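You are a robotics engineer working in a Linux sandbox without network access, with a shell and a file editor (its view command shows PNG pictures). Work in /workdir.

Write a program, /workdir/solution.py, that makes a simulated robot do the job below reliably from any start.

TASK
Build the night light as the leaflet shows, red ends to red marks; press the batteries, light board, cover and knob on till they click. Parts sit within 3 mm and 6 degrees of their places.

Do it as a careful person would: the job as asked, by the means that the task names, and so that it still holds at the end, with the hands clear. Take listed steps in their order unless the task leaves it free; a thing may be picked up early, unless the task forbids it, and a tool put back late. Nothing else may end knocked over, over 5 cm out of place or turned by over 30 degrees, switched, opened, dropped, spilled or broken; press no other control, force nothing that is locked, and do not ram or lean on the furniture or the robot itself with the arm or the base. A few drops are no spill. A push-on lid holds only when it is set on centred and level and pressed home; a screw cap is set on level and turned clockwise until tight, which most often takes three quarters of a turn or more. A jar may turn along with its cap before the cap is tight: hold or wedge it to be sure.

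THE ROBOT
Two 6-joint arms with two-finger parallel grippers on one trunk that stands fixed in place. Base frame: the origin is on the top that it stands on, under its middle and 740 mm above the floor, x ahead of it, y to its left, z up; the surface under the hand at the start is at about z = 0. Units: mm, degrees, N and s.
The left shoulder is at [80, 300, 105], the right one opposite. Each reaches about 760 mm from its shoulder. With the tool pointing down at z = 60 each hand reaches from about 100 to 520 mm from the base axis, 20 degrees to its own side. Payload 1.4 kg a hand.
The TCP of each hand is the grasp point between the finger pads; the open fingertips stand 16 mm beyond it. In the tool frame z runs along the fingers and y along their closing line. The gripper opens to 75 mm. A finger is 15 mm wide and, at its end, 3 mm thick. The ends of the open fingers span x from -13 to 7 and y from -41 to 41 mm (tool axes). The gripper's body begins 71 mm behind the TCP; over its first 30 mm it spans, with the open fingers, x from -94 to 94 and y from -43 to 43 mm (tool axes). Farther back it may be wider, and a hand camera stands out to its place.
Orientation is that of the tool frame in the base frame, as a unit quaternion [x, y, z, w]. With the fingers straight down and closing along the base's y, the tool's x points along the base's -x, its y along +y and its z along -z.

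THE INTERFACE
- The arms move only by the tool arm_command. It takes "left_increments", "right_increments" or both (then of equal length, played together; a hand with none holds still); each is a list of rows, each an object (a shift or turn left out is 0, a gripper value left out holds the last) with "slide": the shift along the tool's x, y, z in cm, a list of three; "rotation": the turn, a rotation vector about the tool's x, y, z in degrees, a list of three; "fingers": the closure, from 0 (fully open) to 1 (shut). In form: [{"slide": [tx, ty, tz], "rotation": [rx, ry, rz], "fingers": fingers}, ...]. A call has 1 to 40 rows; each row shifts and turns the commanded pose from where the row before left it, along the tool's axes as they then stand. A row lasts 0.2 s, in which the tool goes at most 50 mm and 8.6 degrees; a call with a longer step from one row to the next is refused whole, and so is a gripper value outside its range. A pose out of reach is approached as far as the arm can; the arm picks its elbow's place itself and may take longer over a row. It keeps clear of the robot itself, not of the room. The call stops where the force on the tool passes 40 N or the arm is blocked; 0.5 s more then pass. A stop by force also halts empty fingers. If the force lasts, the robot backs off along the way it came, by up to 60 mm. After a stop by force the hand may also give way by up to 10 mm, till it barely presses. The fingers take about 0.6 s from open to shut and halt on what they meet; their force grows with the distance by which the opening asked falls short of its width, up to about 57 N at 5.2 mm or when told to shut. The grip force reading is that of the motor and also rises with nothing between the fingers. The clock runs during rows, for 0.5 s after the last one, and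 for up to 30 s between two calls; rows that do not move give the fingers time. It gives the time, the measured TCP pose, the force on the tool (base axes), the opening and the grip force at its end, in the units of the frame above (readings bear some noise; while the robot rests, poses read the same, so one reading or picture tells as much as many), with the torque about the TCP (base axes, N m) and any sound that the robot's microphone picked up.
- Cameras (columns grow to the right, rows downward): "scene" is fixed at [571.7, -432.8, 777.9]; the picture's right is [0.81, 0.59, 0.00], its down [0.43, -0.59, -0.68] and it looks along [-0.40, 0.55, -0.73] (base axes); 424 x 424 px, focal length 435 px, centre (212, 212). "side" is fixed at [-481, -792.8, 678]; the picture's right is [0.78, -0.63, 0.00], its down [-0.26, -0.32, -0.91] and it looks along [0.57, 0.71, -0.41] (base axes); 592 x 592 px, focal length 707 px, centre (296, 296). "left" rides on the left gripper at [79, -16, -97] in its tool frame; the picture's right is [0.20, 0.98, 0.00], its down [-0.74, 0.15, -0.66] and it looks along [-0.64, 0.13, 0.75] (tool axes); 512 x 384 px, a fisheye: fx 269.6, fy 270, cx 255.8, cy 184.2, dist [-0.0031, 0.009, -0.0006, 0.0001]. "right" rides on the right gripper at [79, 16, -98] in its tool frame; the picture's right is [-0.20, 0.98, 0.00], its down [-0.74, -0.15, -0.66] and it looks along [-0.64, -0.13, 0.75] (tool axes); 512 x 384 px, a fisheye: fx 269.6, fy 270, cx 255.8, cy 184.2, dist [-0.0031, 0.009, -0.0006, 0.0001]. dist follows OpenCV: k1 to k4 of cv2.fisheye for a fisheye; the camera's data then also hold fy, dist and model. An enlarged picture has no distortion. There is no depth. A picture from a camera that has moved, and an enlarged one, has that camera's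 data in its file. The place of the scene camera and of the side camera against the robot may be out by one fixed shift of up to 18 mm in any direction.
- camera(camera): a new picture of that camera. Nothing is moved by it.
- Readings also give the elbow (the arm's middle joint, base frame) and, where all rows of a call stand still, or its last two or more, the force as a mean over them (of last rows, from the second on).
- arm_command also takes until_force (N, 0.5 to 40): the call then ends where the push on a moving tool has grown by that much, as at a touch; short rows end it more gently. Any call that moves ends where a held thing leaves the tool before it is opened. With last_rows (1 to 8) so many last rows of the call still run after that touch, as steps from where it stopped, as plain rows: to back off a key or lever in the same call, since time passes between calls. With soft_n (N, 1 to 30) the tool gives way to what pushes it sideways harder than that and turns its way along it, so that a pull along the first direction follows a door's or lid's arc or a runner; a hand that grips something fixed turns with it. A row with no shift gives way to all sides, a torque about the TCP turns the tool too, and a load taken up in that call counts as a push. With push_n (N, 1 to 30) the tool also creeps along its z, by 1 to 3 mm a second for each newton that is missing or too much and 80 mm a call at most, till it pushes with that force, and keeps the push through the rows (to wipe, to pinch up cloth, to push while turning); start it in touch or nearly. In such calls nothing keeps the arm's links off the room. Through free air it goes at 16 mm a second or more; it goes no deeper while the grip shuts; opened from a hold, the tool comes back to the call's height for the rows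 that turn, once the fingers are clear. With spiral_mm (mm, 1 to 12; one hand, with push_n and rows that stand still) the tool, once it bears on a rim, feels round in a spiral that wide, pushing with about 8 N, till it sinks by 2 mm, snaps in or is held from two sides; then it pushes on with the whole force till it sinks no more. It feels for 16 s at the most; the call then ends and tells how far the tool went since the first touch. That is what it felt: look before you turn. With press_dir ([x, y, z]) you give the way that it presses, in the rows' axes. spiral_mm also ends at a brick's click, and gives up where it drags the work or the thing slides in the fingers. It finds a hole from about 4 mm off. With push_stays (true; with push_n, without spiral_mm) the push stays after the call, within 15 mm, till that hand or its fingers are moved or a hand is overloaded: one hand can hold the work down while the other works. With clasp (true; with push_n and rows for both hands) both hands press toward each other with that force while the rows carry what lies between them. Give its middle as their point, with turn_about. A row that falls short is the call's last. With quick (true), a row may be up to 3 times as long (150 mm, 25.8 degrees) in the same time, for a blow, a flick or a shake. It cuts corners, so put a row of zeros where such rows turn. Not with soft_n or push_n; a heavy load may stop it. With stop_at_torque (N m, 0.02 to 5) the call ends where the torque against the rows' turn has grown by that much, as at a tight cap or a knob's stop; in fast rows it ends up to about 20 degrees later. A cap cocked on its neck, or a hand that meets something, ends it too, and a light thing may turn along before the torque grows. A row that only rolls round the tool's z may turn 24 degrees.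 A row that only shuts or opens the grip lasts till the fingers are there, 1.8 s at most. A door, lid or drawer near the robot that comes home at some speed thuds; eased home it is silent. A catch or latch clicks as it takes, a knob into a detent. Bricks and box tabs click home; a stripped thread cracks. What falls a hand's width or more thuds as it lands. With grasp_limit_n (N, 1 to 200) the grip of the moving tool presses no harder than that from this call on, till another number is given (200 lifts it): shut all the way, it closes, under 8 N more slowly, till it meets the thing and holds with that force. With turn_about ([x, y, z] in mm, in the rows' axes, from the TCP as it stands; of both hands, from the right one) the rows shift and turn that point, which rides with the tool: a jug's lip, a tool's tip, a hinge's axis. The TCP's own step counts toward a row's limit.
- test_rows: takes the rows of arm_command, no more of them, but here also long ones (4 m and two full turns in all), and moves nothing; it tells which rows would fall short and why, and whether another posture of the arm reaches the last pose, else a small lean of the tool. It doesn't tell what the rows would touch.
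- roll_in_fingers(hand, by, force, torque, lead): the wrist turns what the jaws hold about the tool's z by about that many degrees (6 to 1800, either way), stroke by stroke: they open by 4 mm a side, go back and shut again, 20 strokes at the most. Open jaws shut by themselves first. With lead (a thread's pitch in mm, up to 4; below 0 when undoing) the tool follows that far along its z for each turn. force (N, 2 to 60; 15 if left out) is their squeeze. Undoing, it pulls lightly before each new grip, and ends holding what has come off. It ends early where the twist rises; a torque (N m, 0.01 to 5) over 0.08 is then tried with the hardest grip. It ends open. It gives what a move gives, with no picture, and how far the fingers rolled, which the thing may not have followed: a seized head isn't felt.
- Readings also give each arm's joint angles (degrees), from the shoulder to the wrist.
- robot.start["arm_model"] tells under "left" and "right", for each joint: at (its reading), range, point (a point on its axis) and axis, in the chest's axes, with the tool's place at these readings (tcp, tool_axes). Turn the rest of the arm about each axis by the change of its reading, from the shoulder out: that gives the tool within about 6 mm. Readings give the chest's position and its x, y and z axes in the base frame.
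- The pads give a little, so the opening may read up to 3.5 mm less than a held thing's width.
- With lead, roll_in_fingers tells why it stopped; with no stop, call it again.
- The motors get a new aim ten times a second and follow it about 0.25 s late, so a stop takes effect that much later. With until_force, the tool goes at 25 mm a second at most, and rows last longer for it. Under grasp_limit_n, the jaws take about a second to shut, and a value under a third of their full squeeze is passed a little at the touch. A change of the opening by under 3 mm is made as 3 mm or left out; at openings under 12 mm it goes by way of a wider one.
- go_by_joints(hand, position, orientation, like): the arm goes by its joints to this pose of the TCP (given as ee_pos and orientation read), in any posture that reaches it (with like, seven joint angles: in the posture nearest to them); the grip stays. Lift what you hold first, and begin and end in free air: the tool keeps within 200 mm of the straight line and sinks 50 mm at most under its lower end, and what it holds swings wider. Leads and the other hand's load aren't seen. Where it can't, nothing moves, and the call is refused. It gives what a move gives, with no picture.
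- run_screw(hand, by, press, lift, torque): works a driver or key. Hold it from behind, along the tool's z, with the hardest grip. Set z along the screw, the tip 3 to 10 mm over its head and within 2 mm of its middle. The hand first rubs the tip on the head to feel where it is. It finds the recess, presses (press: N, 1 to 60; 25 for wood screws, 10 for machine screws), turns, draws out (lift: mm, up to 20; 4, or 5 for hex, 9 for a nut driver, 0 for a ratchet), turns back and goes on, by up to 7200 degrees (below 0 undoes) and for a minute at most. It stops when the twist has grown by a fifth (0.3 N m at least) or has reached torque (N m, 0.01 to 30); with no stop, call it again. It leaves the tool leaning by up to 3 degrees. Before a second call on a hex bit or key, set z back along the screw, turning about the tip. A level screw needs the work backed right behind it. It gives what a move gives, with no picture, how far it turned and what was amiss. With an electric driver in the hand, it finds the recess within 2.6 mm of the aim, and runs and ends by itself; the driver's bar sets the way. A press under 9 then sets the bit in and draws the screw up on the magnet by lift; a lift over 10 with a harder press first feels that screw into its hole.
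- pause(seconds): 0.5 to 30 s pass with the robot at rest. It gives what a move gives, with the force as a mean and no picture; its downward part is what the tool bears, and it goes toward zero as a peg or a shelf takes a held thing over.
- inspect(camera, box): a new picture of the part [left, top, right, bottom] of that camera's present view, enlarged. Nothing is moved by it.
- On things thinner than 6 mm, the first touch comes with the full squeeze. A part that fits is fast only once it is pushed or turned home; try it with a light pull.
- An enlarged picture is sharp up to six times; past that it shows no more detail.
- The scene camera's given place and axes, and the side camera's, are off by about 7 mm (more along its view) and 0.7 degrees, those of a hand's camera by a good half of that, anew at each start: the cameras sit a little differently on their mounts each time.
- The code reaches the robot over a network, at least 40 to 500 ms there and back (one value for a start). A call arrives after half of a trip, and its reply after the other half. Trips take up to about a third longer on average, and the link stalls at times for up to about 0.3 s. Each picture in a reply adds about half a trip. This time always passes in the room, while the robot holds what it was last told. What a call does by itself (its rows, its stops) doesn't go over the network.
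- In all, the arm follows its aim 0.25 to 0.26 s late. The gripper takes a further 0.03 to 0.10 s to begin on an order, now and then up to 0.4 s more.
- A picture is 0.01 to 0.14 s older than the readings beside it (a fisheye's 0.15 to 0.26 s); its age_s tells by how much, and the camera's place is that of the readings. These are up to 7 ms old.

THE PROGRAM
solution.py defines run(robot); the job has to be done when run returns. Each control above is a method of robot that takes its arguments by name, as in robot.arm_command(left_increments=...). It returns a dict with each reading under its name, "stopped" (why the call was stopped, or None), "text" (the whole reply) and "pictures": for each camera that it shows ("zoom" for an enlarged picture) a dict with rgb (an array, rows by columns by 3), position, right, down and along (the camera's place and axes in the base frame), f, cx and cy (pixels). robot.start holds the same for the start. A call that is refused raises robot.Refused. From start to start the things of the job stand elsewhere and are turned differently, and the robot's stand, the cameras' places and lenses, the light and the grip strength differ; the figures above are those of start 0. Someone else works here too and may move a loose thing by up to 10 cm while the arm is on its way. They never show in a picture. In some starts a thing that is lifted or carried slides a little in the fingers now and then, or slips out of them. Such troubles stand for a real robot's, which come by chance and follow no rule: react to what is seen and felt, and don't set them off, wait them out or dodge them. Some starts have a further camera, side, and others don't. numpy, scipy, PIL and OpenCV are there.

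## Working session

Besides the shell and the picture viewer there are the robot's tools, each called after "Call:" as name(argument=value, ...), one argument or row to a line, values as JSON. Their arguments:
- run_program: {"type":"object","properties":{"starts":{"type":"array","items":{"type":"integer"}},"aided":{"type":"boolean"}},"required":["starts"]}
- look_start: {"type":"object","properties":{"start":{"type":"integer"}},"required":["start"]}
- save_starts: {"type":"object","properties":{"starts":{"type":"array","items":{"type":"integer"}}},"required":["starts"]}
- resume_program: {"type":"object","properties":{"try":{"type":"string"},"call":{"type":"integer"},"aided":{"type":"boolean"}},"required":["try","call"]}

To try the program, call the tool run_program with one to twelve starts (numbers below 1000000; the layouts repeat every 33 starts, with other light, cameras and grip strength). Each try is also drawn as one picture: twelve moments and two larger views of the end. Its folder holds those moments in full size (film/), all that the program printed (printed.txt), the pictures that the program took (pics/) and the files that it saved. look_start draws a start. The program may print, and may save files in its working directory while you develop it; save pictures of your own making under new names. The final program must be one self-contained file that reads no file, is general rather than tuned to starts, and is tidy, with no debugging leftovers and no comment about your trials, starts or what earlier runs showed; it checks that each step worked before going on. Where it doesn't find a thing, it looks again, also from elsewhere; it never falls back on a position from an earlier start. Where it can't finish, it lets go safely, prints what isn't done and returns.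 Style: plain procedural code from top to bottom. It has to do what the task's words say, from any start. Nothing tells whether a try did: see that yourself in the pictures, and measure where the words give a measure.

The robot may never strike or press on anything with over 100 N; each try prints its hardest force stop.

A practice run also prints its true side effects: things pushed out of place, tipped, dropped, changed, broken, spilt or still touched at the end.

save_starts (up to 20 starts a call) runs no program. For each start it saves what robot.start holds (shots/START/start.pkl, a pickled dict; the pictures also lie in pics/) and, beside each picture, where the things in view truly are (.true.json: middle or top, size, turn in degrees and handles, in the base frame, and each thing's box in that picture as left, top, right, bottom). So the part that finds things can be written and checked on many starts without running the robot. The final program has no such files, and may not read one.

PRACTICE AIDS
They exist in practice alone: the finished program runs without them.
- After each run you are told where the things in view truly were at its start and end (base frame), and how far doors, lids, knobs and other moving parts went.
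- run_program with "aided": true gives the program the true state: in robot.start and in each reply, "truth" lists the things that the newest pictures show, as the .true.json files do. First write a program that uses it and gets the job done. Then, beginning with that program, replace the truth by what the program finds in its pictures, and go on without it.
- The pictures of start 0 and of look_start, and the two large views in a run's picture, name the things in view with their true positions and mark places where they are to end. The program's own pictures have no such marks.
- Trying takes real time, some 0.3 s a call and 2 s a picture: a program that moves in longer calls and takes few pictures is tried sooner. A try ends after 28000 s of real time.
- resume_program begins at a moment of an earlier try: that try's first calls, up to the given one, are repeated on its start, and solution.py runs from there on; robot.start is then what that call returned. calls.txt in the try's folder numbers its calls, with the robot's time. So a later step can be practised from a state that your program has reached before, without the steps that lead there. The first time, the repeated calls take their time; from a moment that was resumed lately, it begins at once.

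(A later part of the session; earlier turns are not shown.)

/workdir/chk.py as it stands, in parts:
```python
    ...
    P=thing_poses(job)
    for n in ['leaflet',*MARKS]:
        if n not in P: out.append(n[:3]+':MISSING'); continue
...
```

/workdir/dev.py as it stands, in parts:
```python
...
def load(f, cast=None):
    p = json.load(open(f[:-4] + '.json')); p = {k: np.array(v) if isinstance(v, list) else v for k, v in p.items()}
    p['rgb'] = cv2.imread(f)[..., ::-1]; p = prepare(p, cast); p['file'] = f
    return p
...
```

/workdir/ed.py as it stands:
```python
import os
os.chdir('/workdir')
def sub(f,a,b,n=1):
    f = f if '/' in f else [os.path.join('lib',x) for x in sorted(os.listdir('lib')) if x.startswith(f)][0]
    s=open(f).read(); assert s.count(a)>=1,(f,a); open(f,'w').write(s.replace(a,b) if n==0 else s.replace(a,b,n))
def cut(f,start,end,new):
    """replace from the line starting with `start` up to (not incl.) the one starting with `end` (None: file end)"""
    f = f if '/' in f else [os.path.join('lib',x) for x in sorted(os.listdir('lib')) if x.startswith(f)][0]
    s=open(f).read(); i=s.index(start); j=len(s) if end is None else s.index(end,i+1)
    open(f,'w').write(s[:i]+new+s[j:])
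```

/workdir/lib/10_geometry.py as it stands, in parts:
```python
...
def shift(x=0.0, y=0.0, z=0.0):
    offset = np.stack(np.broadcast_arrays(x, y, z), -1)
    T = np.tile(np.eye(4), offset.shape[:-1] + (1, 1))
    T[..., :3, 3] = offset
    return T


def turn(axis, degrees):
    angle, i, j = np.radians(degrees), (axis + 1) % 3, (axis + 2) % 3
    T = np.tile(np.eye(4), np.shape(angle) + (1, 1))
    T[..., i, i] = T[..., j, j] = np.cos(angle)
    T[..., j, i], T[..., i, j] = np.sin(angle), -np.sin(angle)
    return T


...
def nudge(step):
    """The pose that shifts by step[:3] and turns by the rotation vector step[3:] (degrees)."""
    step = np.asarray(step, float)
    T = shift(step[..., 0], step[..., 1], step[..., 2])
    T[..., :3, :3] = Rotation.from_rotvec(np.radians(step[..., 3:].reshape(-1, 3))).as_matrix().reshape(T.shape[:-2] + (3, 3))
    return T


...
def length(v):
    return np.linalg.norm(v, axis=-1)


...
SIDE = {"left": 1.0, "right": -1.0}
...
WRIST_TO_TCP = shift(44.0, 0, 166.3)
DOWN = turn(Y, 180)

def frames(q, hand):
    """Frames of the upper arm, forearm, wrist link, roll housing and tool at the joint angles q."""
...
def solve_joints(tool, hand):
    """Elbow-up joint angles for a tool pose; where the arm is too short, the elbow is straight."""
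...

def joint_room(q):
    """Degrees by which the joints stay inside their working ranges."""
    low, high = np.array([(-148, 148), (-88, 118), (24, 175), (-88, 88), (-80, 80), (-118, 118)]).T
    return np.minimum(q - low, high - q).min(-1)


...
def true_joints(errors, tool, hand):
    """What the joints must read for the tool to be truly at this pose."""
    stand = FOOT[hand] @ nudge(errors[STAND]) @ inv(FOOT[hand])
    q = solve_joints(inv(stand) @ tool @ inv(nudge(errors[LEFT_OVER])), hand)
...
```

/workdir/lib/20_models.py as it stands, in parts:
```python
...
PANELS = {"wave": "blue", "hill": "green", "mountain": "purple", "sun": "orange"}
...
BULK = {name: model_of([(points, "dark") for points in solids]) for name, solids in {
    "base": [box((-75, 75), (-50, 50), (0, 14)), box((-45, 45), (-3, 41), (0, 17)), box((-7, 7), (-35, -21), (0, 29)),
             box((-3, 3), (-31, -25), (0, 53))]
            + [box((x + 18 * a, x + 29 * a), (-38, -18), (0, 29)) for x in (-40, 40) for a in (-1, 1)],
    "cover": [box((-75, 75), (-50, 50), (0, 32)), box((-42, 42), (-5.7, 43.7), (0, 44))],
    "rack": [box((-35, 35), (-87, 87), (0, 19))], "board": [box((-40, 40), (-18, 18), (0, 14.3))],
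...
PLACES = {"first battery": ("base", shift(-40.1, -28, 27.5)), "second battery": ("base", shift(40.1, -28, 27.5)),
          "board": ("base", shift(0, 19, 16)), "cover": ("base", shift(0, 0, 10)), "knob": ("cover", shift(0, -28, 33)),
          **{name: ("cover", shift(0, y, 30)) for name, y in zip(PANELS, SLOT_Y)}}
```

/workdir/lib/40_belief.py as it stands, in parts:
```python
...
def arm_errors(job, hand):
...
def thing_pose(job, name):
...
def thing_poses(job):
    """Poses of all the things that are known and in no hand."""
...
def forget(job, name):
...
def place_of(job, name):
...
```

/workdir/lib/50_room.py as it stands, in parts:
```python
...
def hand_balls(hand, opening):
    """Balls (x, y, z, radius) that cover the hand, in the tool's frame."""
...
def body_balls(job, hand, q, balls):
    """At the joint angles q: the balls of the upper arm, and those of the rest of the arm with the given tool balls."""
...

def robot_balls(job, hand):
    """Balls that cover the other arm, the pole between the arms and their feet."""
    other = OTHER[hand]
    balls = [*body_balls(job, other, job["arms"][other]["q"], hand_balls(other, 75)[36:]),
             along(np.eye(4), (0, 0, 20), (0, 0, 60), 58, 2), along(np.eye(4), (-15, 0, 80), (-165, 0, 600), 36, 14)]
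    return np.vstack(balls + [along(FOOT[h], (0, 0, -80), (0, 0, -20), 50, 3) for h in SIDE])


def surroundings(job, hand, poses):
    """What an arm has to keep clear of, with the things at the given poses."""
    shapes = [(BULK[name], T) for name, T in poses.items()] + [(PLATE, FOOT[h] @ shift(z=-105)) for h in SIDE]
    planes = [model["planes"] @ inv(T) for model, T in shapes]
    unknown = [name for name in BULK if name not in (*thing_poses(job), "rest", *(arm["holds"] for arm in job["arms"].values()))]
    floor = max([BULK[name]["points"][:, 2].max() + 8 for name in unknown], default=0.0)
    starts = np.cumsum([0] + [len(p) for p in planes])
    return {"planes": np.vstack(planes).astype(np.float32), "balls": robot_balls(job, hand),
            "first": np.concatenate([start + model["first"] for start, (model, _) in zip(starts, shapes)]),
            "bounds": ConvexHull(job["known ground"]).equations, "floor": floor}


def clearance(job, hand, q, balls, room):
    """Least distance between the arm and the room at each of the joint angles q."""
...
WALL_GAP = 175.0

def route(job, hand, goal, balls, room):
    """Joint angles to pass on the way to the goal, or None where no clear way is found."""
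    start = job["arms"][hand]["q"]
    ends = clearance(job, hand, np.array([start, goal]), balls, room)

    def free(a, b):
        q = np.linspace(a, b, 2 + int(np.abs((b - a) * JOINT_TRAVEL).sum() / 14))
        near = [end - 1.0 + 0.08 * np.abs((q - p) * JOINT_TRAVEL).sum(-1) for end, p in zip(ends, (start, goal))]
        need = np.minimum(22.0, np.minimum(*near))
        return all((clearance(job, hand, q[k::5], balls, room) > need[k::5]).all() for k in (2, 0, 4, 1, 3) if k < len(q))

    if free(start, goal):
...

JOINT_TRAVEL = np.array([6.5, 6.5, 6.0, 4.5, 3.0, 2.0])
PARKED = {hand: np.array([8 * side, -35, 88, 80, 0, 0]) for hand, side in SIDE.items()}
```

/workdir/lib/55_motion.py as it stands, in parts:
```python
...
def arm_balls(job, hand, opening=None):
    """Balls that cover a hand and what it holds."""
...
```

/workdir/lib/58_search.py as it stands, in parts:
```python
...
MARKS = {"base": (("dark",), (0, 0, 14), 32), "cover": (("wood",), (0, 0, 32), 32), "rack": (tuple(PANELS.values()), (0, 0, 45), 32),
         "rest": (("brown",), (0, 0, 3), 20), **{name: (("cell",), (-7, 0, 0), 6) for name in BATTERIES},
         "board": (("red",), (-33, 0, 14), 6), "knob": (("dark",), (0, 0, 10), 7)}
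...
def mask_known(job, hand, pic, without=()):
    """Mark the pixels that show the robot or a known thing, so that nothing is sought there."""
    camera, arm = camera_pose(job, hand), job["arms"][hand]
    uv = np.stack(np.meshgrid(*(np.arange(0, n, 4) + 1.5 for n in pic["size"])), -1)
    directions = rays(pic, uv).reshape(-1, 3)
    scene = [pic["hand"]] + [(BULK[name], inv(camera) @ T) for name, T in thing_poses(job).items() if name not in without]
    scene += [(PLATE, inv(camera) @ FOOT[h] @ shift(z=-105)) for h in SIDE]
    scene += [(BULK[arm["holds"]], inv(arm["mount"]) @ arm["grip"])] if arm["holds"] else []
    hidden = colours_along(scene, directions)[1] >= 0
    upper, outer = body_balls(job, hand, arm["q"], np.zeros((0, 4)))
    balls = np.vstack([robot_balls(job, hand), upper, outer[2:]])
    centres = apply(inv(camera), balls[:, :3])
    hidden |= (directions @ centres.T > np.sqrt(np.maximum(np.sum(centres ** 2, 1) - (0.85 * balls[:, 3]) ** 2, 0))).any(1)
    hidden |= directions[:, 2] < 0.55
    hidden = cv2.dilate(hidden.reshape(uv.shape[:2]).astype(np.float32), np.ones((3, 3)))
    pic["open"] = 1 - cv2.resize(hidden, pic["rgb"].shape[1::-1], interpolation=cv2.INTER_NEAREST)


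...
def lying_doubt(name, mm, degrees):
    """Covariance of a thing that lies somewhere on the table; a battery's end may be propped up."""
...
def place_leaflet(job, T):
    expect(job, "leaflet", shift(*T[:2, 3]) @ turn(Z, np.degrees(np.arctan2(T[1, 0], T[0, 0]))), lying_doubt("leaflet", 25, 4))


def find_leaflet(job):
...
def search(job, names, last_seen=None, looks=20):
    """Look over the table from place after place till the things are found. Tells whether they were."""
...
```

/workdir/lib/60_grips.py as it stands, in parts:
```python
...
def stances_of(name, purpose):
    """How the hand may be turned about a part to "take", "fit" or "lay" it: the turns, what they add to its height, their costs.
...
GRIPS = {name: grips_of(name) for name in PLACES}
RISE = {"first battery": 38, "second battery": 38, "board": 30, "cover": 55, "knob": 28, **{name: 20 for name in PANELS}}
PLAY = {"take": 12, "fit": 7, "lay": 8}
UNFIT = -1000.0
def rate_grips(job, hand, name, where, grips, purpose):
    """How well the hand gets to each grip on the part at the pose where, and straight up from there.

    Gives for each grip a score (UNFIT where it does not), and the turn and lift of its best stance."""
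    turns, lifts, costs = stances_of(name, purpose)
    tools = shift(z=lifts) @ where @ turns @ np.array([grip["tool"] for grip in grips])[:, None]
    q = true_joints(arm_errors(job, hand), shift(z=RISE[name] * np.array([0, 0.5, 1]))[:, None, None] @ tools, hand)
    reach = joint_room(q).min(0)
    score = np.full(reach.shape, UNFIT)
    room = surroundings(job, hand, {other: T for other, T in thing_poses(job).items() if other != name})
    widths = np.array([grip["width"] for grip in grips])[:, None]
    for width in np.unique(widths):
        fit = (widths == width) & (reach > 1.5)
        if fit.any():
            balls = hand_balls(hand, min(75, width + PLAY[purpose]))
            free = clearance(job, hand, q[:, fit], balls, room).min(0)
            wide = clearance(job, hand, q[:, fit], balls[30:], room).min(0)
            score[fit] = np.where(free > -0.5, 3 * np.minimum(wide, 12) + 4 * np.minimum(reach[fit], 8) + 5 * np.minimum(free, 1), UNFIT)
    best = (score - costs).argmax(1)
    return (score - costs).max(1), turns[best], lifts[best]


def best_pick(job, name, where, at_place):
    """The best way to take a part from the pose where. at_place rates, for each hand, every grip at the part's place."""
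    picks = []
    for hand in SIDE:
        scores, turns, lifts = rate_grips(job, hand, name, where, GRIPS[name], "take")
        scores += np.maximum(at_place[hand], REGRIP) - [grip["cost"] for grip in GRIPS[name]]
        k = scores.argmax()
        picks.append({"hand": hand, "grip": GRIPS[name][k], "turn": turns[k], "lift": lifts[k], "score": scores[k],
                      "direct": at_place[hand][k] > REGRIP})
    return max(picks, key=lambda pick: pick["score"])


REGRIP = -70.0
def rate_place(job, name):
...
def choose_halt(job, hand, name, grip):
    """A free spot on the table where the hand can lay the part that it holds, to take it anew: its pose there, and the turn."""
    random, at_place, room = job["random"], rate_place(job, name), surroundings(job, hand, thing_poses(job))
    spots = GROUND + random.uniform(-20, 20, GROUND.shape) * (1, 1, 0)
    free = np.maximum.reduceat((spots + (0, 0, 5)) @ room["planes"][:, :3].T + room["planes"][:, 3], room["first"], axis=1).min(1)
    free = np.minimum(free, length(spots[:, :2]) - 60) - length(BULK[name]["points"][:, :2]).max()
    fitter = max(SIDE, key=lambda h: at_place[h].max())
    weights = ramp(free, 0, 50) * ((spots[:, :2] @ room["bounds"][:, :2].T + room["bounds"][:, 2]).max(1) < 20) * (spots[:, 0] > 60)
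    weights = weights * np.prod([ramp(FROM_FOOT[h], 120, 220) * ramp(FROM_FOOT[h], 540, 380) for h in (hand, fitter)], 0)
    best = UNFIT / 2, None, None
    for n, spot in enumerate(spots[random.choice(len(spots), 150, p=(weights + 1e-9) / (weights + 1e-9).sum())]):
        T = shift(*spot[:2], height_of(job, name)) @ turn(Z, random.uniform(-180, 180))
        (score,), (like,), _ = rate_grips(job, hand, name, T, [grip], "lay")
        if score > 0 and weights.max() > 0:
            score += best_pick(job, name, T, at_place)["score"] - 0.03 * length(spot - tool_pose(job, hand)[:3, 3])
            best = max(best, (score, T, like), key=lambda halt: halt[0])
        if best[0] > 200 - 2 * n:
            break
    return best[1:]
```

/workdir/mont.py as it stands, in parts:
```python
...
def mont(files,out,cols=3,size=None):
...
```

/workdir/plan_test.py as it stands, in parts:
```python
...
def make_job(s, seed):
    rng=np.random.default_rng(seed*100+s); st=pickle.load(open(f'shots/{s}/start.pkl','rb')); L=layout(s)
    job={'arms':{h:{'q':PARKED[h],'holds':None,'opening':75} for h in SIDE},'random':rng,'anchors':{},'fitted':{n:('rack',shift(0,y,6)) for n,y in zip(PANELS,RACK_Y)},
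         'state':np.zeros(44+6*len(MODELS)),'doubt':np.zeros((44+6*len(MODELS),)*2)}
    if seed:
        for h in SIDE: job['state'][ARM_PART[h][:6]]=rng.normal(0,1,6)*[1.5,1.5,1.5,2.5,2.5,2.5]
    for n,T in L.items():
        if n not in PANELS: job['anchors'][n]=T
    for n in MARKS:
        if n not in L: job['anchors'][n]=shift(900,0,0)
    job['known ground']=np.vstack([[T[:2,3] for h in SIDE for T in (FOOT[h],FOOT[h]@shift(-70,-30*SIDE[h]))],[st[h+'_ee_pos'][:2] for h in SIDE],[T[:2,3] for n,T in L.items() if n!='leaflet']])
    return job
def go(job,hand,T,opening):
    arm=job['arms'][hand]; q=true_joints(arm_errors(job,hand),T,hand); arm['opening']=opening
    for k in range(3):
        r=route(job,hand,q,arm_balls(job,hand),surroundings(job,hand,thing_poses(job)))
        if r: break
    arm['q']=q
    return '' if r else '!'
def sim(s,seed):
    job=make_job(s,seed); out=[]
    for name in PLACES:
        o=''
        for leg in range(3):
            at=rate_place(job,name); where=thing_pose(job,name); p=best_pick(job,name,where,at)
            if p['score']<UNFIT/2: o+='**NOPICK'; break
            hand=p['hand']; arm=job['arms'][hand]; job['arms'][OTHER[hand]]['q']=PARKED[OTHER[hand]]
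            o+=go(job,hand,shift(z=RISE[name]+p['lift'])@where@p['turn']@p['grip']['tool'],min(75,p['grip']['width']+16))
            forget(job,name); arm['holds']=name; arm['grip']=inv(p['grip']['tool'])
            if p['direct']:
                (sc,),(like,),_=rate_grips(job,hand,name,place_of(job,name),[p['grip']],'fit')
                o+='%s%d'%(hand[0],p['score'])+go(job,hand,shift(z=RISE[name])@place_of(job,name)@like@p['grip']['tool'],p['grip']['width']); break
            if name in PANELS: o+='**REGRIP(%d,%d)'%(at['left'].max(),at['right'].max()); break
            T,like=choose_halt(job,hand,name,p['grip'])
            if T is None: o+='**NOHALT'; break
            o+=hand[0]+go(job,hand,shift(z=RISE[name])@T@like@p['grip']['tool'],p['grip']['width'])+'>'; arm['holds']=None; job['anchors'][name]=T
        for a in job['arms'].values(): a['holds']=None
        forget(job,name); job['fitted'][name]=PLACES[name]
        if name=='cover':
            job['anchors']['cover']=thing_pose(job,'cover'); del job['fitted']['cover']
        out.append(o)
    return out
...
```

```bash
cd /workdir; python3 - <<'E'
from ed import *
sub('60','''        scores += np.maximum(at_place[hand], REGRIP) -''','''        scores += np.maximum(at_place[hand], UNFIT if name in PANELS else REGRIP) -''')
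sub('50','''def route(job, hand, goal, balls, room):
    """Joint angles to pass on the way to the goal, or None where no clear way is found."""
    start = job["arms"][hand]["q"]
    ends =''','''def escape(job, hand, q, balls, room):
    """Small steps that lead from the joint angles q out of a narrow place."""
    steps, free = [q], clearance(job, hand, q[None], balls, room)[0]
    while free < 24 and len(steps) < 14:
        tool = frames(steps[-1], hand)[-1]
        out = np.array([0, 0, 1]) - tool[:3, 2]
        ways = np.vstack([(0, 0, 1), -tool[:3, 2], out, job["random"].normal(0.4 * out, 1, (100, 3))])
        turns = job["random"].normal(0, 1.2, (len(ways), 6)) * (0, 0, 0, 1, 1, 1) * (np.arange(len(ways)) > 2)[:, None]
        ways = 9 * ways / length(ways)[:, None]
        q = solve_joints(shift(*ways.T) @ tool @ nudge(turns), hand)
        after = clearance(job, hand, q, balls, room)
        fit = (joint_room(q) > min(1.5, joint_room(steps[-1]))) & (after > free - 0.5)
        if not fit.any():
            break
        best = np.where(fit, after + 0.15 * ways @ out, -np.inf).argmax()
        steps, free = steps + [q[best]], after[best]
    return steps


def route(job, hand, goal, balls, room):
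    """Joint angles to pass on the way to the goal, or None where no clear way is found."""
    out, into = (escape(job, hand, q, balls, room) for q in (job["arms"][hand]["q"], goal))
    stops = way_between(job, hand, out[-1], into[-1], balls, room)
    return stops and out[1:] + stops + into[-2::-1]


def way_between(job, hand, start, goal, balls, room):
    ends =''')
s=open('plan_test.py').read().replace("for n in MARKS:","for n in ['leaflet',*MARKS]:").replace("shift(900,0,0)","shift(1200,0,0)")
s=s.replace("o+='%s%d'%(hand[0],p['score'])","o+='%s%d'%(hand[0],p['score'])+('' if p['score']>80 else '(%d,%d,%d)'%(p['score']-sc+p['grip']['cost'],sc,np.degrees(np.arccos(-p['grip']['tool'][2,2]))))+''")
open('plan_test.py','w').write(s)
E
export OMP_NUM_THREADS=1 OPENBLAS_NUM_THREADS=1; (timeout 550 python3 plan_test.py 1 > /tmp/p1.txt &  timeout 550 python3 plan_test.py 0 > /tmp/p0.txt; wait); grep -h -E '[!*(]' /tmp/p0.txt; echo; grep -h -E '[!*(]' /tmp/p1.txt
```

```text
 0 l127    l127    l>l132  l143    l146    l140    l130    l123!   l120    11s
 5 l136    l146    l130    l137    l146    l139    l127    l86     l75(73,27,25) 7s
 9 l>l134  l>l124  l>l120  l129    l134    **NOPICK **NOPICK **NOPICK **NOPICK 13s
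11 l146    l127    l132    l146    l146    l92     l99     l69(73,28,30) l54(73,27,45) 7s
13 l123    l99     l>l120  l117    l122    r34(15,73,49)! r135    r123    r135    12s
14 r146    r141    r132    r146    l>l137  **NOPICK **NOPICK l21(34,73,75)! r110    8s
17 l>l>l134 l>l>l103 l94     l>l119  l125    l26(22,73,59)! r123    r120    r107    25s
18 l138    l129    l>l130  l141    l146    l137    l130    l107    l66(51,73,55) 7s
20 r141    l>l119  l100    l103    l134    **NOPICK **NOPICK l17(43,70,75) r100    9s
21 r142    l67(38,40,19) l109    l143    l146    **NOPICK **NOPICK **NOPICK **NOPICK 6s
23 l141    l124    l124    l138    l137    !l56(52,73,59)! r95     r127    r129    10s
25 l108    l146    l132    l143    l146    l98     l76(52,54,29) **NOPICK **NOPICK 7s
26 l146    l138    l132    l146    l143    l86     l90     l65(73,62,59) l28(52,61,75) 8s
27 r128    l>l134  r>r132  l>l134  l137    l42(30,73,55) **NOPICK l66(73,73,65) r96     13s
29 !l134!  r>r143  r123    r146    r146    r140    r133    r95     r55(48,29,25) 13s

 0 l127    l129    l>l132  l143    l146    l140    l130    l123!   l125    11s
 5 l141    l146    l130    l136    l146    l139    l126    l86     l73(73,29,30) 7s
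 9 l>l>l134 l>l124  l>l120  l129    l134    **NOPICK **NOPICK **NOPICK **NOPICK 15s
11 l146    l127    l132    l146    l146    l92     l92     l57(52,54,45) **NOPICK 7s
13 l130    l99     l>l127  l>l133  l110    l17(-8,73,45)! **NOPICK l27(41,72,75)! **NOPICK 11s
14 r142    r141    r132    r144    l>l137  **NOPICK **NOPICK l26(39,73,75)! r101    10s
17 l>l85   l>l103  l94     l>l119  l125    l26(22,73,59) r123    r125    r111    18s
18 l136    l129    l>l130  l137    l142    l137    l127    l97     l56(52,73,59) 6s
20 r141    r44(13,56,35) r80     r146    r143    r140    r135    r127    r114    7s
21 r142    l67(38,40,19) l115    l141    l145    **NOPICK **NOPICK **NOPICK **NOPICK 6s
23 l141    l124    l126    l141    l137    !l56(52,73,59)! r80     r124    r129    10s
24 l117    l146    l89     l146    l146    l140    l130    l98     l90!    7s
25 l108    l146    l132    l141    l146    l98     l77(58,50,29) **NOPICK **NOPICK 7s
26 l146    l141    l132    l146    l146    l86     l90     l74(73,71,59) l23(38,70,75) 7s
27 r125    l>l134  r>r130  l>l134  l137    l39(27,73,55) **NOPICK l66(73,73,65) r86     11s
29 !l134!  r>r146  r130    r146    r146    r140    r133    r101    r74(73,30,30) 13s
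31 l121    l62(45,22,10) l127    l146    l146    l140    l134    l123    l134    7s
```

```bash
cd /workdir; cat > plan_dbg.py <<'E'
from plan_test import *
def why(job,hand,q,balls,room):
    upper, outer = body_balls(job, hand, q, balls); c,r,n=outer[...,:3],outer[...,3],len(balls)
    o=np.maximum.reduceat(c.astype(np.float32)@room['planes'][:,:3].T+room['planes'][:,3],room['first'],axis=-1).min(-1)-r
    w=WALL_GAP-(c[...,:2]@room['bounds'][:,:2].T+room['bounds'][:,2]).max(-1)-r
    b=(length(c[...,None,:]-room['balls'][:,:3])-room['balls'][:,3]).min(-1)-r
    own=(length(c[...,:n,None,:]-upper[...,None,:,:3])-upper[...,None,:,3]).min(-1)-r[...,:n]
    return ' '.join('%s %.0f(%d)'%(k,v.min(),v.min(0).argmin()) for k,v in (('thing',o),('wall',w),('robot',b),('own',own),('floor',c[...,2]-r)))
s,name=int(sys.argv[1]),sys.argv[2]
job=make_job(s,int(sys.argv[3]) if len(sys.argv)>3 else 0)
for n in PLACES:
    if n==name: break
    forget(job,n); job['fitted'][n]=PLACES[n]
    if n=='cover': job['anchors']['cover']=thing_pose(job,'cover'); del job['fitted']['cover']
print('source',thing_pose(job,name)[:3,3],np.degrees(np.arctan2(*thing_pose(job,name)[1::-1,0])),'place',place_of(job,name)[:3,3],np.degrees(np.arctan2(*place_of(job,name)[1::-1,0])))
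at=rate_place(job,name)
for hand in SIDE:
    sc,_,_=rate_grips(job,hand,name,thing_pose(job,name),GRIPS[name],'take')
    print(hand,'take ok',(sc>-500).sum(),'fit ok',(at[hand]>-500).sum(),'both',((sc>-500)&(at[hand]>-500)).sum())
    for where,purpose,good in ((thing_pose(job,name),'take',at[hand]>-500),(place_of(job,name),'fit',sc>-500)):
        turns,lifts,costs=stances_of(name,purpose); room=surroundings(job,hand,{k:T for k,T in thing_poses(job).items() if k!=name}); rows=[]
        for k in np.flatnonzero(good):
            g=GRIPS[name][k]
            for t,l in zip(turns,lifts):
                q=true_joints(arm_errors(job,hand),shift(z=RISE[name]*np.array([0,.5,1])+l)@where@t@g['tool'],hand)
                balls=hand_balls(hand,g['width']+PLAY[purpose]); jr=joint_room(q).min(); c=clearance(job,hand,q,balls,room).min()
                rows.append((min(jr-1.5,0)*2+min(c,0),jr,q,balls,g))
        for r in sorted(rows,key=lambda r:-r[0])[:2]: print('  ',purpose,'room %.0f'%r[1],r[2][-1].round(),why(job,hand,r[2],r[3],room),r[4]['tool'][:3,3].round(),'pitch %.0f'%np.degrees(np.arccos(-r[4]['tool'][2,2])))
E
for a in "21 wave" "9 wave" "14 wave" "20 wave" "27 hill" "25 mountain"; do echo "== $a"; python3 plan_dbg.py $a; done
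```

```text
== 21 wave
source [ 283.27 -374.83    6.  ] -101.0 place [135.6  -96.57  40.  ] -14.0
left take ok 1 fit ok 55 both 0
   take room -10 [-67.  74.  14.  48.  25.  24.] thing 7(5) wall 242(60) robot 81(59) own 208(56) floor 19(56) [-8.  0. 47.] pitch 50
   take room -10 [-66.  74.  14.  49.  27.  22.] thing 7(5) wall 237(60) robot 84(59) own 205(56) floor 19(56) [-8.  0. 47.] pitch 50
   fit room 20 [-103.   21.   94.   63.  -60.  -88.] thing 18(4) wall 103(60) robot -17(65) own 198(55) floor 40(56) [-40.   0.  45.] pitch 60
   fit room 20 [-103.   24.   91.   66.  -60.  -88.] thing 18(4) wall 102(60) robot -17(65) own 194(55) floor 40(56) [-40.   0.  45.] pitch 60
right take ok 53 fit ok 50 both 41
   take room 18 [ -3.  -5. 122.  69.  35. 100.] thing 5(47) wall 185(61) robot 136(52) own 115(52) floor 38(4) [-6.  0. 49.] pitch 35
   take room 17 [ -3.  -2. 120.  71.  34. 100.] thing 3(47) wall 195(61) robot 141(52) own 120(52) floor 38(5) [-6.  0. 49.] pitch 35
   fit room 11 [ 87. -12. 120.  77.  35. 104.] thing 12(4) wall 157(61) robot 1(56) own 100(52) floor 72(4) [-6.  0. 49.] pitch 35
   fit room 11 [ 83. -11. 118.  77.  30.  98.] thing 12(4) wall 159(61) robot 4(56) own 105(52) floor 72(4) [-6.  0. 49.] pitch 30
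== 9 wave
source [ 296.58 -358.27    6.  ] -111.0 place [ 253.49 -178.17   40.  ] -94.0
left take ok 0 fit ok 35 both 0
   take room 9 [-59.  67.  33.  26.  44.  30.] thing 8(47) wall 186(60) robot 143(59) own 240(55) floor -7(56) [-40.   0.  44.] pitch 65
   take room -3 [-59.  73.  21.  33.  46.  28.] thing 8(47) wall 179(60) robot 143(59) own 234(55) floor -6(56) [-40.   0.  44.] pitch 65
right take ok 49 fit ok 81 both 49
   take room 2 [ -39.    5.  119.   76.  -47. -116.] thing 5(46) wall 14(59) robot 144(53) own 118(49) floor 32(56) [-8.  0. 47.] pitch 50
   take room 3 [ -38.    7.  117.   78.  -46. -115.] thing 1(46) wall 13(59) robot 148(53) own 121(49) floor 32(56) [-8.  0. 47.] pitch 50
   fit room 29 [  4. -21. 132.  59. -49. -77.] thing 12(5) wall 103(61) robot 94(56) own 76(56) floor 66(56) [-8.  0. 47.] pitch 50
   fit room 30 [  5. -24. 134.  58. -49. -76.] thing 12(5) wall 97(61) robot 92(56) own 74(56) floor 65(56) [-8.  0. 47.] pitch 50
== 14 wave
source [ 175.04 -418.41    6.  ] -88.0 place [ 247.4  -169.31   40.  ] -74.0
left take ok 0 fit ok 36 both 0
   take room 18 [-78.  62.  42.  17.  10.   3.] thing 5(47) wall 253(61) robot -2(52) own 252(55) floor 7(56) [-40.   0.  45.] pitch 60
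   take room 31 [-78.  57.  55.   3.  10.   2.] thing 8(47) wall 253(61) robot -4(52) own 258(55) floor -5(56) [-40.   0.  44.] pitch 65
right take ok 53 fit ok 63 both 51
   take room 21 [  1. -38. 150.  66.  55.  88.] thing 3(53) wall 73(61) robot 28(52) own 12(52) floor 19(56) [-9.  0. 46.] pitch 55
   take room 21 [  1. -34. 148.  67.  55.  88.] thing 1(53) wall 85(61) robot 32(52) own 15(52) floor 18(56) [-9.  0. 46.] pitch 55
   fit room 8 [   4.   -5.  122.   79.  -53. -110.] thing 12(5) wall 159(60) robot 122(53) own 101(53) floor 53(56) [-9.  0. 46.] pitch 55
   fit room 7 [   4.   -7.  124.   78.  -54. -111.] thing 12(5) wall 166(60) robot 118(53) own 96(53) floor 52(56) [-9.  0. 46.] pitch 55
== 20 wave
source [ 201.16 -355.4     6.  ] -110.0 place [ 219.17 -176.75   40.  ] -59.99999999999999
left take ok 0 fit ok 36 both 0
   take room 9 [-71.  62.  33.  41.  27.  29.] thing -23(56) wall 252(60) robot 47(48) own 229(55) floor 31(56) [-38.   0.  47.] pitch 50
   take room -10 [-74.  70.  14.  66.  18.  32.] thing 1(56) wall 273(61) robot 23(42) own 163(56) floor 25(4) [-36.   0.  49.] pitch 35
right take ok 44 fit ok 55 both 41
   take room 2 [  2. -19. 133.  80.  32. 116.] thing 5(47) wall 140(61) robot 61(52) own 39(52) floor 38(4) [-6.  0. 49.] pitch 35
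   take room 3 [  1. -16. 132.  81.  31. 115.] thing 3(47) wall 151(61) robot 66(52) own 44(52) floor 38(5) [-6.  0. 49.] pitch 35
   fit room 9 [  19.  -13.  121.   79.  -34. -103.] thing 12(5) wall 158(61) robot 113(53) own 90(53) floor 72(4) [-6.  0. 49.] pitch 35
   fit room 10 [  19.  -15.  123.   78.  -35. -104.] thing 12(5) wall 146(61) robot 108(53) own 84(53) floor 72(5) [-6.  0. 49.] pitch 35
== 27 hill
source [ 334.22 -308.8     6.  ] -98.0 place [ 272.19 -119.2    40.  ] 168.0
left take ok 0 fit ok 36 both 0
   take room 8 [-61.  65.  32.  22.  32.  20.] thing -3(53) wall 141(1) robot 125(60) own 245(55) floor 16(56) [25.  0. 67.] pitch 65
   take room 23 [-60.  60.  47.   7.  34.  17.] thing -3(53) wall 141(1) robot 137(60) own 254(55) floor 4(56) [25.  0. 66.] pitch 70
right take ok 35 fit ok 51 both 35
   take room 2 [ 15.   9. 101.  82.  27. 116.] thing 15(39) wall 154(61) robot 193(48) own 141(48) floor 61(4) [-40.   0.  72.] pitch 30
   take room 3 [ 14.  12.  98.  84.  27. 115.] thing 11(41) wall 157(61) robot 201(50) own 141(48) floor 61(5) [-40.   0.  72.] pitch 30
   fit room 22 [ 57. -11. 113.  66.  28.  66.] thing 6(5) wall 115(61) robot 84(56) own 138(52) floor 95(5) [-40.   0.  72.] pitch 30
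   fit room 20 [ 58.  -8. 111.  68.  29.  67.] thing 6(5) wall 129(61) robot 82(56) own 141(52) floor 95(5) [-40.   0.  72.] pitch 30
== 25 mountain
source [ 333.92 -266.5     6.  ] -119.99999999999999 place [312.88 -25.43  40.  ] -151.0
left take ok 7 fit ok 35 both 0
   take room -10 [-59.  66.  14.  82.  30.  56.] thing 30(56) wall 157(60) robot 114(59) own 158(56) floor 54(4) [-6.  0. 95.] pitch 35
   take room -10 [-58.  66.  14.  84.  31.  56.] thing 26(56) wall 153(60) robot 119(59) own 153(56) floor 50(5) [-6.  0. 95.] pitch 35
   fit room -5 [-80.  41.  64.  93. -47.  62.] thing 1(18) wall 256(61) robot 79(59) own 133(56) floor 85(42) [44.  0. 90.] pitch 50
   fit room -8 [-81.  44.  64.  96. -51.  58.] thing 0(18) wall 254(61) robot 74(59) own 124(56) floor 77(42) [45.  0. 91.] pitch 55
right take ok 62 fit ok 45 both 36
   take room 5 [-28.  -9. 134.  49. -75. -84.] thing 5(46) wall 1(60) robot 132(56) own 119(56) floor 15(56) [-11.   0.  88.] pitch 75
   take room 5 [-28. -12. 137.  47. -75. -84.] thing 10(46) wall 5(60) robot 130(56) own 115(53) floor 15(56) [-11.   0.  88.] pitch 75
   fit room 24 [ 60. -22. 147. -18.  30.   9.] thing 5(5) wall 86(61) robot 112(59) own 161(55) floor 49(56) [-11.   0.  88.] pitch 75
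   fit room 25 [ 62. -20. 147. -18.  32.   7.] thing 5(5) wall 90(61) robot 115(59) own 164(55) floor 49(56) [-11.   0.  88.] pitch 75
```

```bash
cd /workdir; python3 - <<'E'
from ed import *
sub('50','''def robot_balls(job, hand):''','''def robot_balls(job, hand, parked=False):''')
sub('50','''body_balls(job, other, job["arms"][other]["q"], hand''','''body_balls(job, other, PARKED[other] if parked else job["arms"][other]["q"], hand''')
sub('50','''def surroundings(job, hand, poses):
    """What an arm has to keep clear of, with the things at the given poses."""
    shapes = [(BULK[name], T) for name, T in poses.items()] +''','''def surroundings(job, hand, without=None, parked=False):
    """What an arm has to keep clear of, without one thing if so told, and with the other arm where it is or parked."""
    shapes = [(BULK[name], T) for name, T in thing_poses(job).items() if name != without] +''')
sub('50','robot_balls(job, hand),','robot_balls(job, hand, parked),')
sub('55','surroundings(job, hand, thing_poses(job))','surroundings(job, hand)')
sub('57','surroundings(job, hand, thing_poses(job))','surroundings(job, hand)')
sub('60','surroundings(job, hand, thing_poses(job))','surroundings(job, hand)')
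sub('60','surroundings(job, hand, {other: T for other, T in thing_poses(job).items() if other != name})','surroundings(job, hand, name, parked=True)')
sub('58','''lying_doubt("leaflet", 25, 4))
''','''lying_doubt("leaflet", 25, 4))
    job["known ground"] = np.vstack([job["known ground"], T[:2, 3]])
''')
sub('./plan_test.py','surroundings(job,hand,thing_poses(job))','surroundings(job,hand)')
sub('./plan_test.py'," if n!='leaflet']","]")
sub('./plan_dbg.py',"surroundings(job,hand,{k:T for k,T in thing_poses(job).items() if k!=name})","surroundings(job,hand,name,True)")
sub('./plan_test.py',"    arm['q']=q\n","    if not r: pickle.dump((job,hand,q),open('/tmp/noway_%d.pkl'%job['s'],'wb'))\n    arm['q']=q\n")
sub('./plan_test.py',"    return job\n","    job['s']=s\n    return job\n")
E
export OMP_NUM_THREADS=1 OPENBLAS_NUM_THREADS=1; rm -f /tmp/noway*; (timeout 550 python3 plan_test.py 1 > /tmp/p1.txt &  timeout 550 python3 plan_test.py 2 > /tmp/p0.txt; wait); grep -h -E '[!*(]' /tmp/p0.txt; echo; grep -h -E '[!*(]' /tmp/p1.txt; ls /tmp/noway*
```

```text
 0 l127    l127    l>l132  l143    l146    l140    l130    l123!   l123    11s
12 l134    r74(68,14,14) r132    r146    r146    r140    r135    r133    r132    8s
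13 l123    r143    l>r132  r141    r137    r140    r135    r126!   r129    10s
14 r146    r141    r132    r146    l136    r140    r135    r131!   r126    10s
18 l138    l129    l>l130  l141    l146    l137    l130    l107    l67(52,73,55) 7s
22 r141    r107    r89     r146    r146    r140    r133    r123!   r137    9s
25 !l108   l146    l132    l136    l146    r139    r130    r123    r137    9s
26 l146    l137    l132    l143    l141    r140!   r130    r121    r131    10s
29 l134!   r146    r119    r145    r146    r140    r119    r70(51,27,14) l73(68,73,65) 11s
32 l99     l132    l130    l143    l146    r140    r130!   l123    r126    8s

 4 l131    l101    l>r132  l146    l146    r140!   l125    l123    l125    13s
 5 l141    l146    l130    l136    l146    l139    l126    l86     l73(73,29,30) 7s
12 l134    r79(73,14,14) r132    r146    r146    r140    r135    r133    r135    8s
14 r142    r141    r132    r144    l137    r140    r135    r120!   r115    10s
18 l136    l129    l>l130  l137    l142    l137    l127    l97     l56(52,73,59) 7s
29 !l134!  r146    r130    r146    r146    r140    r133    r101    l75(70,73,65) 12s
31 l121    l62(45,22,10) l127    l146    l146    l140    l134    l123    l134    7s
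/tmp/noway_0.pkl
/tmp/noway_13.pkl
/tmp/noway_14.pkl
/tmp/noway_22.pkl
/tmp/noway_25.pkl
/tmp/noway_26.pkl
/tmp/noway_29.pkl
/tmp/noway_32.pkl
/tmp/noway_4.pkl
```

```bash
cd /workdir; cat > route_dbg.py <<'E'
from plan_test import *
exec(open('plan_dbg.py').read().split('s,name=')[0])
for f in sorted(glob.glob('/tmp/noway_*.pkl')):
    job,hand,q=pickle.load(open(f,'rb')); balls=arm_balls(job,hand); room=surroundings(job,hand)
    t=time.time(); ok=sum(route(job,hand,q,balls,room) is not None for _ in range(4))
    print(f,hand,job['arms'][hand]['holds'],len(balls),'ok',ok,'%.1fs'%((time.time()-t)/4))
    if ok<4:
      for p in (job['arms'][hand]['q'],q):
        e=escape(job,hand,p,balls,room); print('  ',len(e),e[-1].round(),why(job,hand,np.array(e[-1:]),balls,room))
E
python3 route_dbg.py
```

```text
/tmp/noway_0.pkl left mountain 99 ok 1 0.4s
   4 [-57.  31.  61.  74.  13.  47.] thing 33(59) wall 286(101) robot 163(100) own 159(56) floor 52(59)
   4 [-82. -12. 105.  86. -24. -77.] thing 24(59) wall 136(101) robot 44(56) own 115(53) floor 78(59)
/tmp/noway_13.pkl right mountain 99 ok 0 0.4s
   4 [  8.  -8. 109.  86.  17. -60.] thing 32(28) wall 177(100) robot 158(53) own 109(53) floor 51(91)
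   4 [  62.  -18.  111.   81.   16. -108.] thing 24(63) wall 142(101) robot 152(42) own 113(49) floor 78(63)
/tmp/noway_14.pkl right mountain 99 ok 1 0.6s
   4 [  -9.  -14.  111.   81.   -0. -100.] thing 32(91) wall 151(101) robot 146(49) own 106(49) floor 51(91)
   4 [ 49.   2.  92.  80.   2. -54.] thing 25(95) wall 210(101) robot 208(64) own 133(56) floor 79(95)
/tmp/noway_22.pkl right mountain 99 ok 2 0.5s
   3 [-21. -29. 123.  75.  15.  64.] thing 24(59) wall 112(101) robot 117(52) own 88(52) floor 43(59)
   4 [ 27. -19. 109.  77.  15.  36.] thing 25(63) wall 118(101) robot 137(56) own 86(56) floor 79(63)
/tmp/noway_25.pkl left None 59 ok 0 0.5s
   1 [  8. -35.  88.  80.   0.   0.] thing 271(56) wall 50(61) robot 183(56) own 84(56) floor 310(61)
   6 [-136.    1.  122.   86.   14.   38.] thing 60(1) wall 34(59) robot 28(59) own 25(56) floor 72(1)
/tmp/noway_26.pkl right wave 89 ok 0 0.7s
   4 [-10. -27. 129.  78.  -1.  98.] thing 32(25) wall 97(49) robot 84(50) own 58(50) floor 52(77)
   4 [45. 27. 67. 85. -2. 31.] thing 27(83) wall 247(91) robot 188(62) own 120(56) floor 81(83)
/tmp/noway_29.pkl left first battery 71 ok 0 0.8s
   2 [-129.  -19.  135.   45.   12.   41.] thing 33(59) wall 99(48) robot 31(72) own 58(56) floor 36(59)
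   3 [-61.  20.  88.  50.  -2. -10.] thing 28(70) wall 249(73) robot 121(56) own 166(56) floor 63(69)
/tmp/noway_32.pkl right hill 99 ok 0 0.5s
   4 [ 25. -28. 123.  82. -11. -82.] thing 32(22) wall 72(101) robot 104(53) own 72(53) floor 51(63)
   4 [ 48.   8.  84.  76.  -8. -53.] thing 25(63) wall 190(101) robot 235(95) own 150(56) floor 79(63)
/tmp/noway_4.pkl right wave 89 ok 0 0.7s
   3 [ 11. -28. 134.  76.  -3.  80.] thing 24(65) wall 76(91) robot 70(52) own 45(52) floor 43(77)
   4 [ 73.  29.  67.  86.  -4. -82.] thing 25(71) wall 236(91) robot 103(86) own 169(55) floor 84(59)
```

```bash
cd /workdir; python3 - <<'E'
from ed import *
cut('50','def way_between','JOINT_TRAVEL =','''def way_between(job, hand, start, goal, balls, room):
    """Grow a tree of clear moves from either end till the two meet, then cut the corners."""
    random, ends = job["random"], clearance(job, hand, np.array([start, goal]), balls, room)

    def toward(a, b, margin):
        """The clear part of the straight way from a to b, and whether that is all of it."""
        q = np.linspace(a, b, 2 + int(np.abs((b - a) * JOINT_TRAVEL).sum() / 16))
        near = [end - 1.0 + 0.08 * np.abs((q - p) * JOINT_TRAVEL).sum(-1) for end, p in zip(ends, (start, goal))]
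        need = np.minimum(margin, np.minimum(*near))
        for k in range(1, len(q), 12):
            blocked = clearance(job, hand, q[k:k + 12], balls, room) < need[k:k + 12]
            if blocked.any():
                return q[:k + blocked.argmax()], False
        return q, True

    def nearest(tree, q):
        return tree[length((np.array([way[-1] for way in tree]) - q) * JOINT_TRAVEL).argmin()]

    trees, aim = ([[start]], [[goal]]), goal
    for n, margin in enumerate(np.linspace(22, 12, 700)):
        way = nearest(trees[n % 2], aim)
        clear, _ = toward(way[-1], aim, margin)
        way = way + [clear[len(clear) * 3 // 4]]
        other = nearest(trees[1 - n % 2], way[-1])
        if toward(way[-1], other[-1], margin)[1]:
            break
        trees[n % 2].append(way)
        aim = start + random.uniform(-0.2, 1.2, 6) * (goal - start) + random.normal(0, 1, 6) * random.uniform(4, 30)
        aim = np.clip(aim + random.uniform(0, 1) * (PARKED[hand] - aim) * (0, 1, 1, 1, 1, 0), *(JOINT_RANGE + [[3], [-3]]))
    else:
        return None
    stops = way + other[::-1] if n % 2 == 0 else other + way[::-1]
    for _ in range(3):
        points = [q for a, b in zip(stops, stops[1:]) for q in np.linspace(a, b, 3, endpoint=False)][::-1]
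        stops = stops[-1:]
        while points:
            last = next((k for k in range(len(points) - 1, 0, -1) if toward(stops[-1], points[k], margin)[1]), 0)
            stops, points = stops + [points[last]], points[last + 1:]
        if len(stops) == 2:
            return [goal]
    return stops[-2::-1]


''')
sub('10','''def joint_room(q):
    """Degrees by which the joints stay inside their working ranges."""
    low, high = np.array([(-148, 148), (-88, 118), (24, 175), (-88, 88), (-80, 80), (-118, 118)]).T
    return np.minimum(q - low, high - q).min(-1)''','''def joint_room(q):
    """Degrees by which the joints stay inside their working ranges."""
    return np.minimum(q - JOINT_RANGE[0], JOINT_RANGE[1] - q).min(-1)''')
sub('10','DOWN = turn(Y, 180)','JOINT_RANGE = np.array([(-148, 148), (-88, 118), (24, 175), (-88, 88), (-80, 80), (-118, 118)]).T\nDOWN = turn(Y, 180)')
E
cat > route_dbg.py <<'E'
from plan_test import *
for f in sorted(glob.glob('/tmp/noway_*.pkl')):
    job,hand,q=pickle.load(open(f,'rb')); balls=arm_balls(job,hand); room=surroundings(job,hand); out=[]
    for _ in range(4):
        t=time.time(); r=route(job,hand,q,balls,room)
        if r is None: out.append('None'); continue
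        P=np.vstack([np.linspace(a,b,30) for a,b in zip([job['arms'][hand]['q']]+r,r)]); T=frames(P,hand)[-1]
        out.append('%d stops %.0fmm zmax %.0f c %.0f end %.1f %.1fs'%(len(r),length(np.diff(T[:,:3,3],axis=0)).sum(),T[:,2,3].max(),clearance(job,hand,P,balls,room).min(),abs(r[-1]-q).max(),time.time()-t))
    print(f[11:],' | '.join(out))
E
python3 route_dbg.py
```

```text
0.pkl 8 stops 503mm zmax 217 c 5 end 0.0 0.8s | 10 stops 438mm zmax 238 c 5 end 0.0 0.6s | 8 stops 464mm zmax 274 c 5 end 0.0 0.9s | 10 stops 450mm zmax 241 c 5 end 0.0 0.6s
13.pkl 10 stops 444mm zmax 317 c 5 end 0.0 0.6s | 9 stops 710mm zmax 320 c 5 end 0.0 0.9s | 9 stops 725mm zmax 447 c 5 end 0.0 1.5s | 9 stops 456mm zmax 322 c 5 end 0.0 0.7s
14.pkl 9 stops 591mm zmax 274 c 5 end 0.0 0.4s | 10 stops 534mm zmax 293 c 5 end 0.0 0.4s | 8 stops 665mm zmax 281 c 5 end 0.0 0.5s | 8 stops 638mm zmax 262 c 5 end 0.0 0.4s
22.pkl 8 stops 393mm zmax 267 c 5 end 0.0 1.3s | 8 stops 440mm zmax 255 c 5 end 0.0 1.0s | 8 stops 466mm zmax 258 c 5 end 0.0 0.5s | 9 stops 403mm zmax 259 c 5 end 0.0 1.2s
25.pkl 7 stops 961mm zmax 321 c 13 end 0.0 0.4s | 7 stops 726mm zmax 321 c 13 end 0.0 0.2s | 6 stops 742mm zmax 321 c 13 end 0.0 0.3s | 6 stops 767mm zmax 321 c 13 end 0.0 0.2s
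26.pkl 8 stops 362mm zmax 155 c 5 end 0.0 0.3s | 8 stops 342mm zmax 144 c 5 end 0.0 0.4s | 8 stops 350mm zmax 173 c 5 end 0.0 0.6s | 8 stops 337mm zmax 145 c 5 end 0.0 0.7s
29.pkl 7 stops 754mm zmax 342 c 12 end 0.0 0.5s | 7 stops 629mm zmax 234 c 12 end 0.0 0.4s | 6 stops 790mm zmax 307 c 12 end 0.0 0.4s | 6 stops 715mm zmax 266 c 12 end 0.0 0.6s
32.pkl 10 stops 448mm zmax 241 c 5 end 0.0 0.6s | 12 stops 378mm zmax 240 c 5 end 0.0 0.8s | 9 stops 500mm zmax 288 c 5 end 0.0 0.8s | 9 stops 398mm zmax 223 c 5 end 0.0 0.7s
4.pkl 8 stops 670mm zmax 254 c 5 end 0.0 1.2s | 7 stops 396mm zmax 135 c 5 end 0.0 0.3s | 9 stops 609mm zmax 245 c 5 end 0.0 1.1s | 7 stops 418mm zmax 129 c 5 end 0.0 2.4s
```

```bash
cd /workdir; grep -h -E "=====|down|press|eased" runs/011_start7/printed.txt runs/011_start1/printed.txt | sed -E 's/\[[0-9]+ [0-9]+s\] //; s/ +/ /g; s/None//g' | awk '/=====/{printf "\n%s %s: ",$2,$3; next} {gsub(/\[ ?/,"");gsub(/\]/,""); if($1=="press") printf "P%s z%s %s| ",$2,$5,$13; else printf "%s xy %s %s z%s Fz%s| ",$1,$2,$3,$4,$11}' | cut -c1-260
```

```text
first battery: down xy -0.2 0.2 z2.6 Fz2.6| P5 z1.2 | P10 z-2.9 snap| eased xy 0.5 -0.3 z-1.6 Fz-0.1| 
second battery: down xy 0.5 0.2 z2.6 Fz1.2| P5 z0.7 | P10 z-3.3 | P15 z-4.8 snap| eased xy 0.2 -0.2 z-2.6 Fz-0.7| 
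board left: down xy -0.4 -0.5 z2.7 Fz4.1| P5 z1.9 | P10 z1.1 | P15 z-0.3 snap| eased xy -0.4 -0.7 z1.3 Fz-0.5| 
cover left: down xy -0.2 -0.2 z0.6 Fz3.1| P5 z-0.2 | P10 z-0.7 | P15 z-1.2 | P20 z-2.6 snap| eased xy 0.2 -0.6 z-0.4 Fz-1.5| 
knob left: down xy -1.2 0.8 z1.9 Fz1.1| P5 z0.5 | P10 z-0.3 | P15 z-1.7 snap| eased xy -2.1 0.3 z0.8 Fz-0.8| 
wave left: down xy 0. 0.3 z-0. Fz4.1| P4 z-0.4 | eased xy -0.3 0.4 z0.1 Fz0.5| 
hill left: down xy 0.1 0.6 z1.1 Fz4.9| P4 z0.2 | eased xy 0.6 0.3 z0.9 Fz-0.6| 
mountain left: down xy 1.5 0.1 z0.8 Fz2.8| P4 z0.2 | eased xy 1.5 0.4 z1.6 Fz-0.9| 
sun left: down xy 1.5 -0.1 z0.4 Fz2.6| P4 z-0. | eased xy 0.9 0.2 z0.3 Fz-1.3| 
first battery: down xy 0.2 -0.3 z2.5 Fz3.2| P5 z1.2 | P10 z-2.8 snap| eased xy 0.1 -0.1 z-2.5 Fz-0.3| 
second battery: down xy 0.5 -0.1 z2.6 Fz5.4| P5 z2. | P10 z0.5 | P15 z0.1 | P20 z-3.9 snap| eased xy -0.1 -0.6 z-2.8 Fz0.6| 
board left: down xy -0.1 0.6 z1.4 Fz0.8| P5 z0.7 | P10 z0.3 | P15 z-0.9 snap| eased xy -0.6 0. z0.1 Fz-1.2| 
cover left: down xy -0.2 -0.1 z1.7 Fz0.5| P5 z0.9 | P10 z0.5 | P15 z0.2 | P20 z-0.8 snap| eased xy -1.2 -0.2 z0.3 Fz-2.1| 
knob left: down xy 0.3 -0.2 z5.3 Fz9.2| down xy 0.8 -0.1 z5.6 Fz7.7| down xy -0.8 -0.9 z5.4 Fz6.8| down xy -0.6 -0.6 z5.6 Fz7.7| P5 z5.3 | P10 z4.9 | P15 z3.4 | P20 z2.2 | P25 z1.1 | P30 z0.9 | eased xy 0. -0.6 z5.5 Fz-0.1| 
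wave left: 
hill left: down xy 0.7 -0. z0.2 Fz3.9| P4 z-0.6 | eased xy 0.7 -0.3 z0. Fz0.1| 
mountain left: down xy -0.1 -0.2 z0.9 Fz3.6| P4 z0.3 | eased xy 0. 0.1 z1.2 Fz-1.3| 
```

```bash
cd /workdir; grep "observe base" runs/011_start7/printed.txt | head -5 | cut -c1-100; rm -f v/*.png; python3 - <<'E'
import cv2,re
ns=[int(re.search(r'#(\d+)',l).group(1)) for l in open('runs/011_start7/printed.txt') if 'observe base' in l]
from mont import mont
mont(['runs/011_start7/t%03d.jpg'%n for n in (ns[0],ns[2])],'v/m.png',2,800)
E
```

```text
[18 31s]   #7 observe base share 0.82 n 191 odd 1 moved [-15.   -3.8   8.8  -2.1   2.    1.9]
[24 48s]   #10 observe base share 0.93 n 443 odd 2 moved [-0.3 -1.3  1.4  0.1  0.3  0. ]
[29 62s]   #12 observe base share 0.86 n 307 odd 2 moved [-1.3 -1.3  4.2  0.5 -0.2 -0.6]
[45 108s]   #18 observe base share 0.94 n 411 odd 6 moved [ 1.9  1.   2.2 -0.5 -0.1 -0.1]
[47 112s]   #19 observe base share 0.93 n 391 odd 1 moved [ 0.2  0.4  0.3 -0.1 -0.1  0.1]
```

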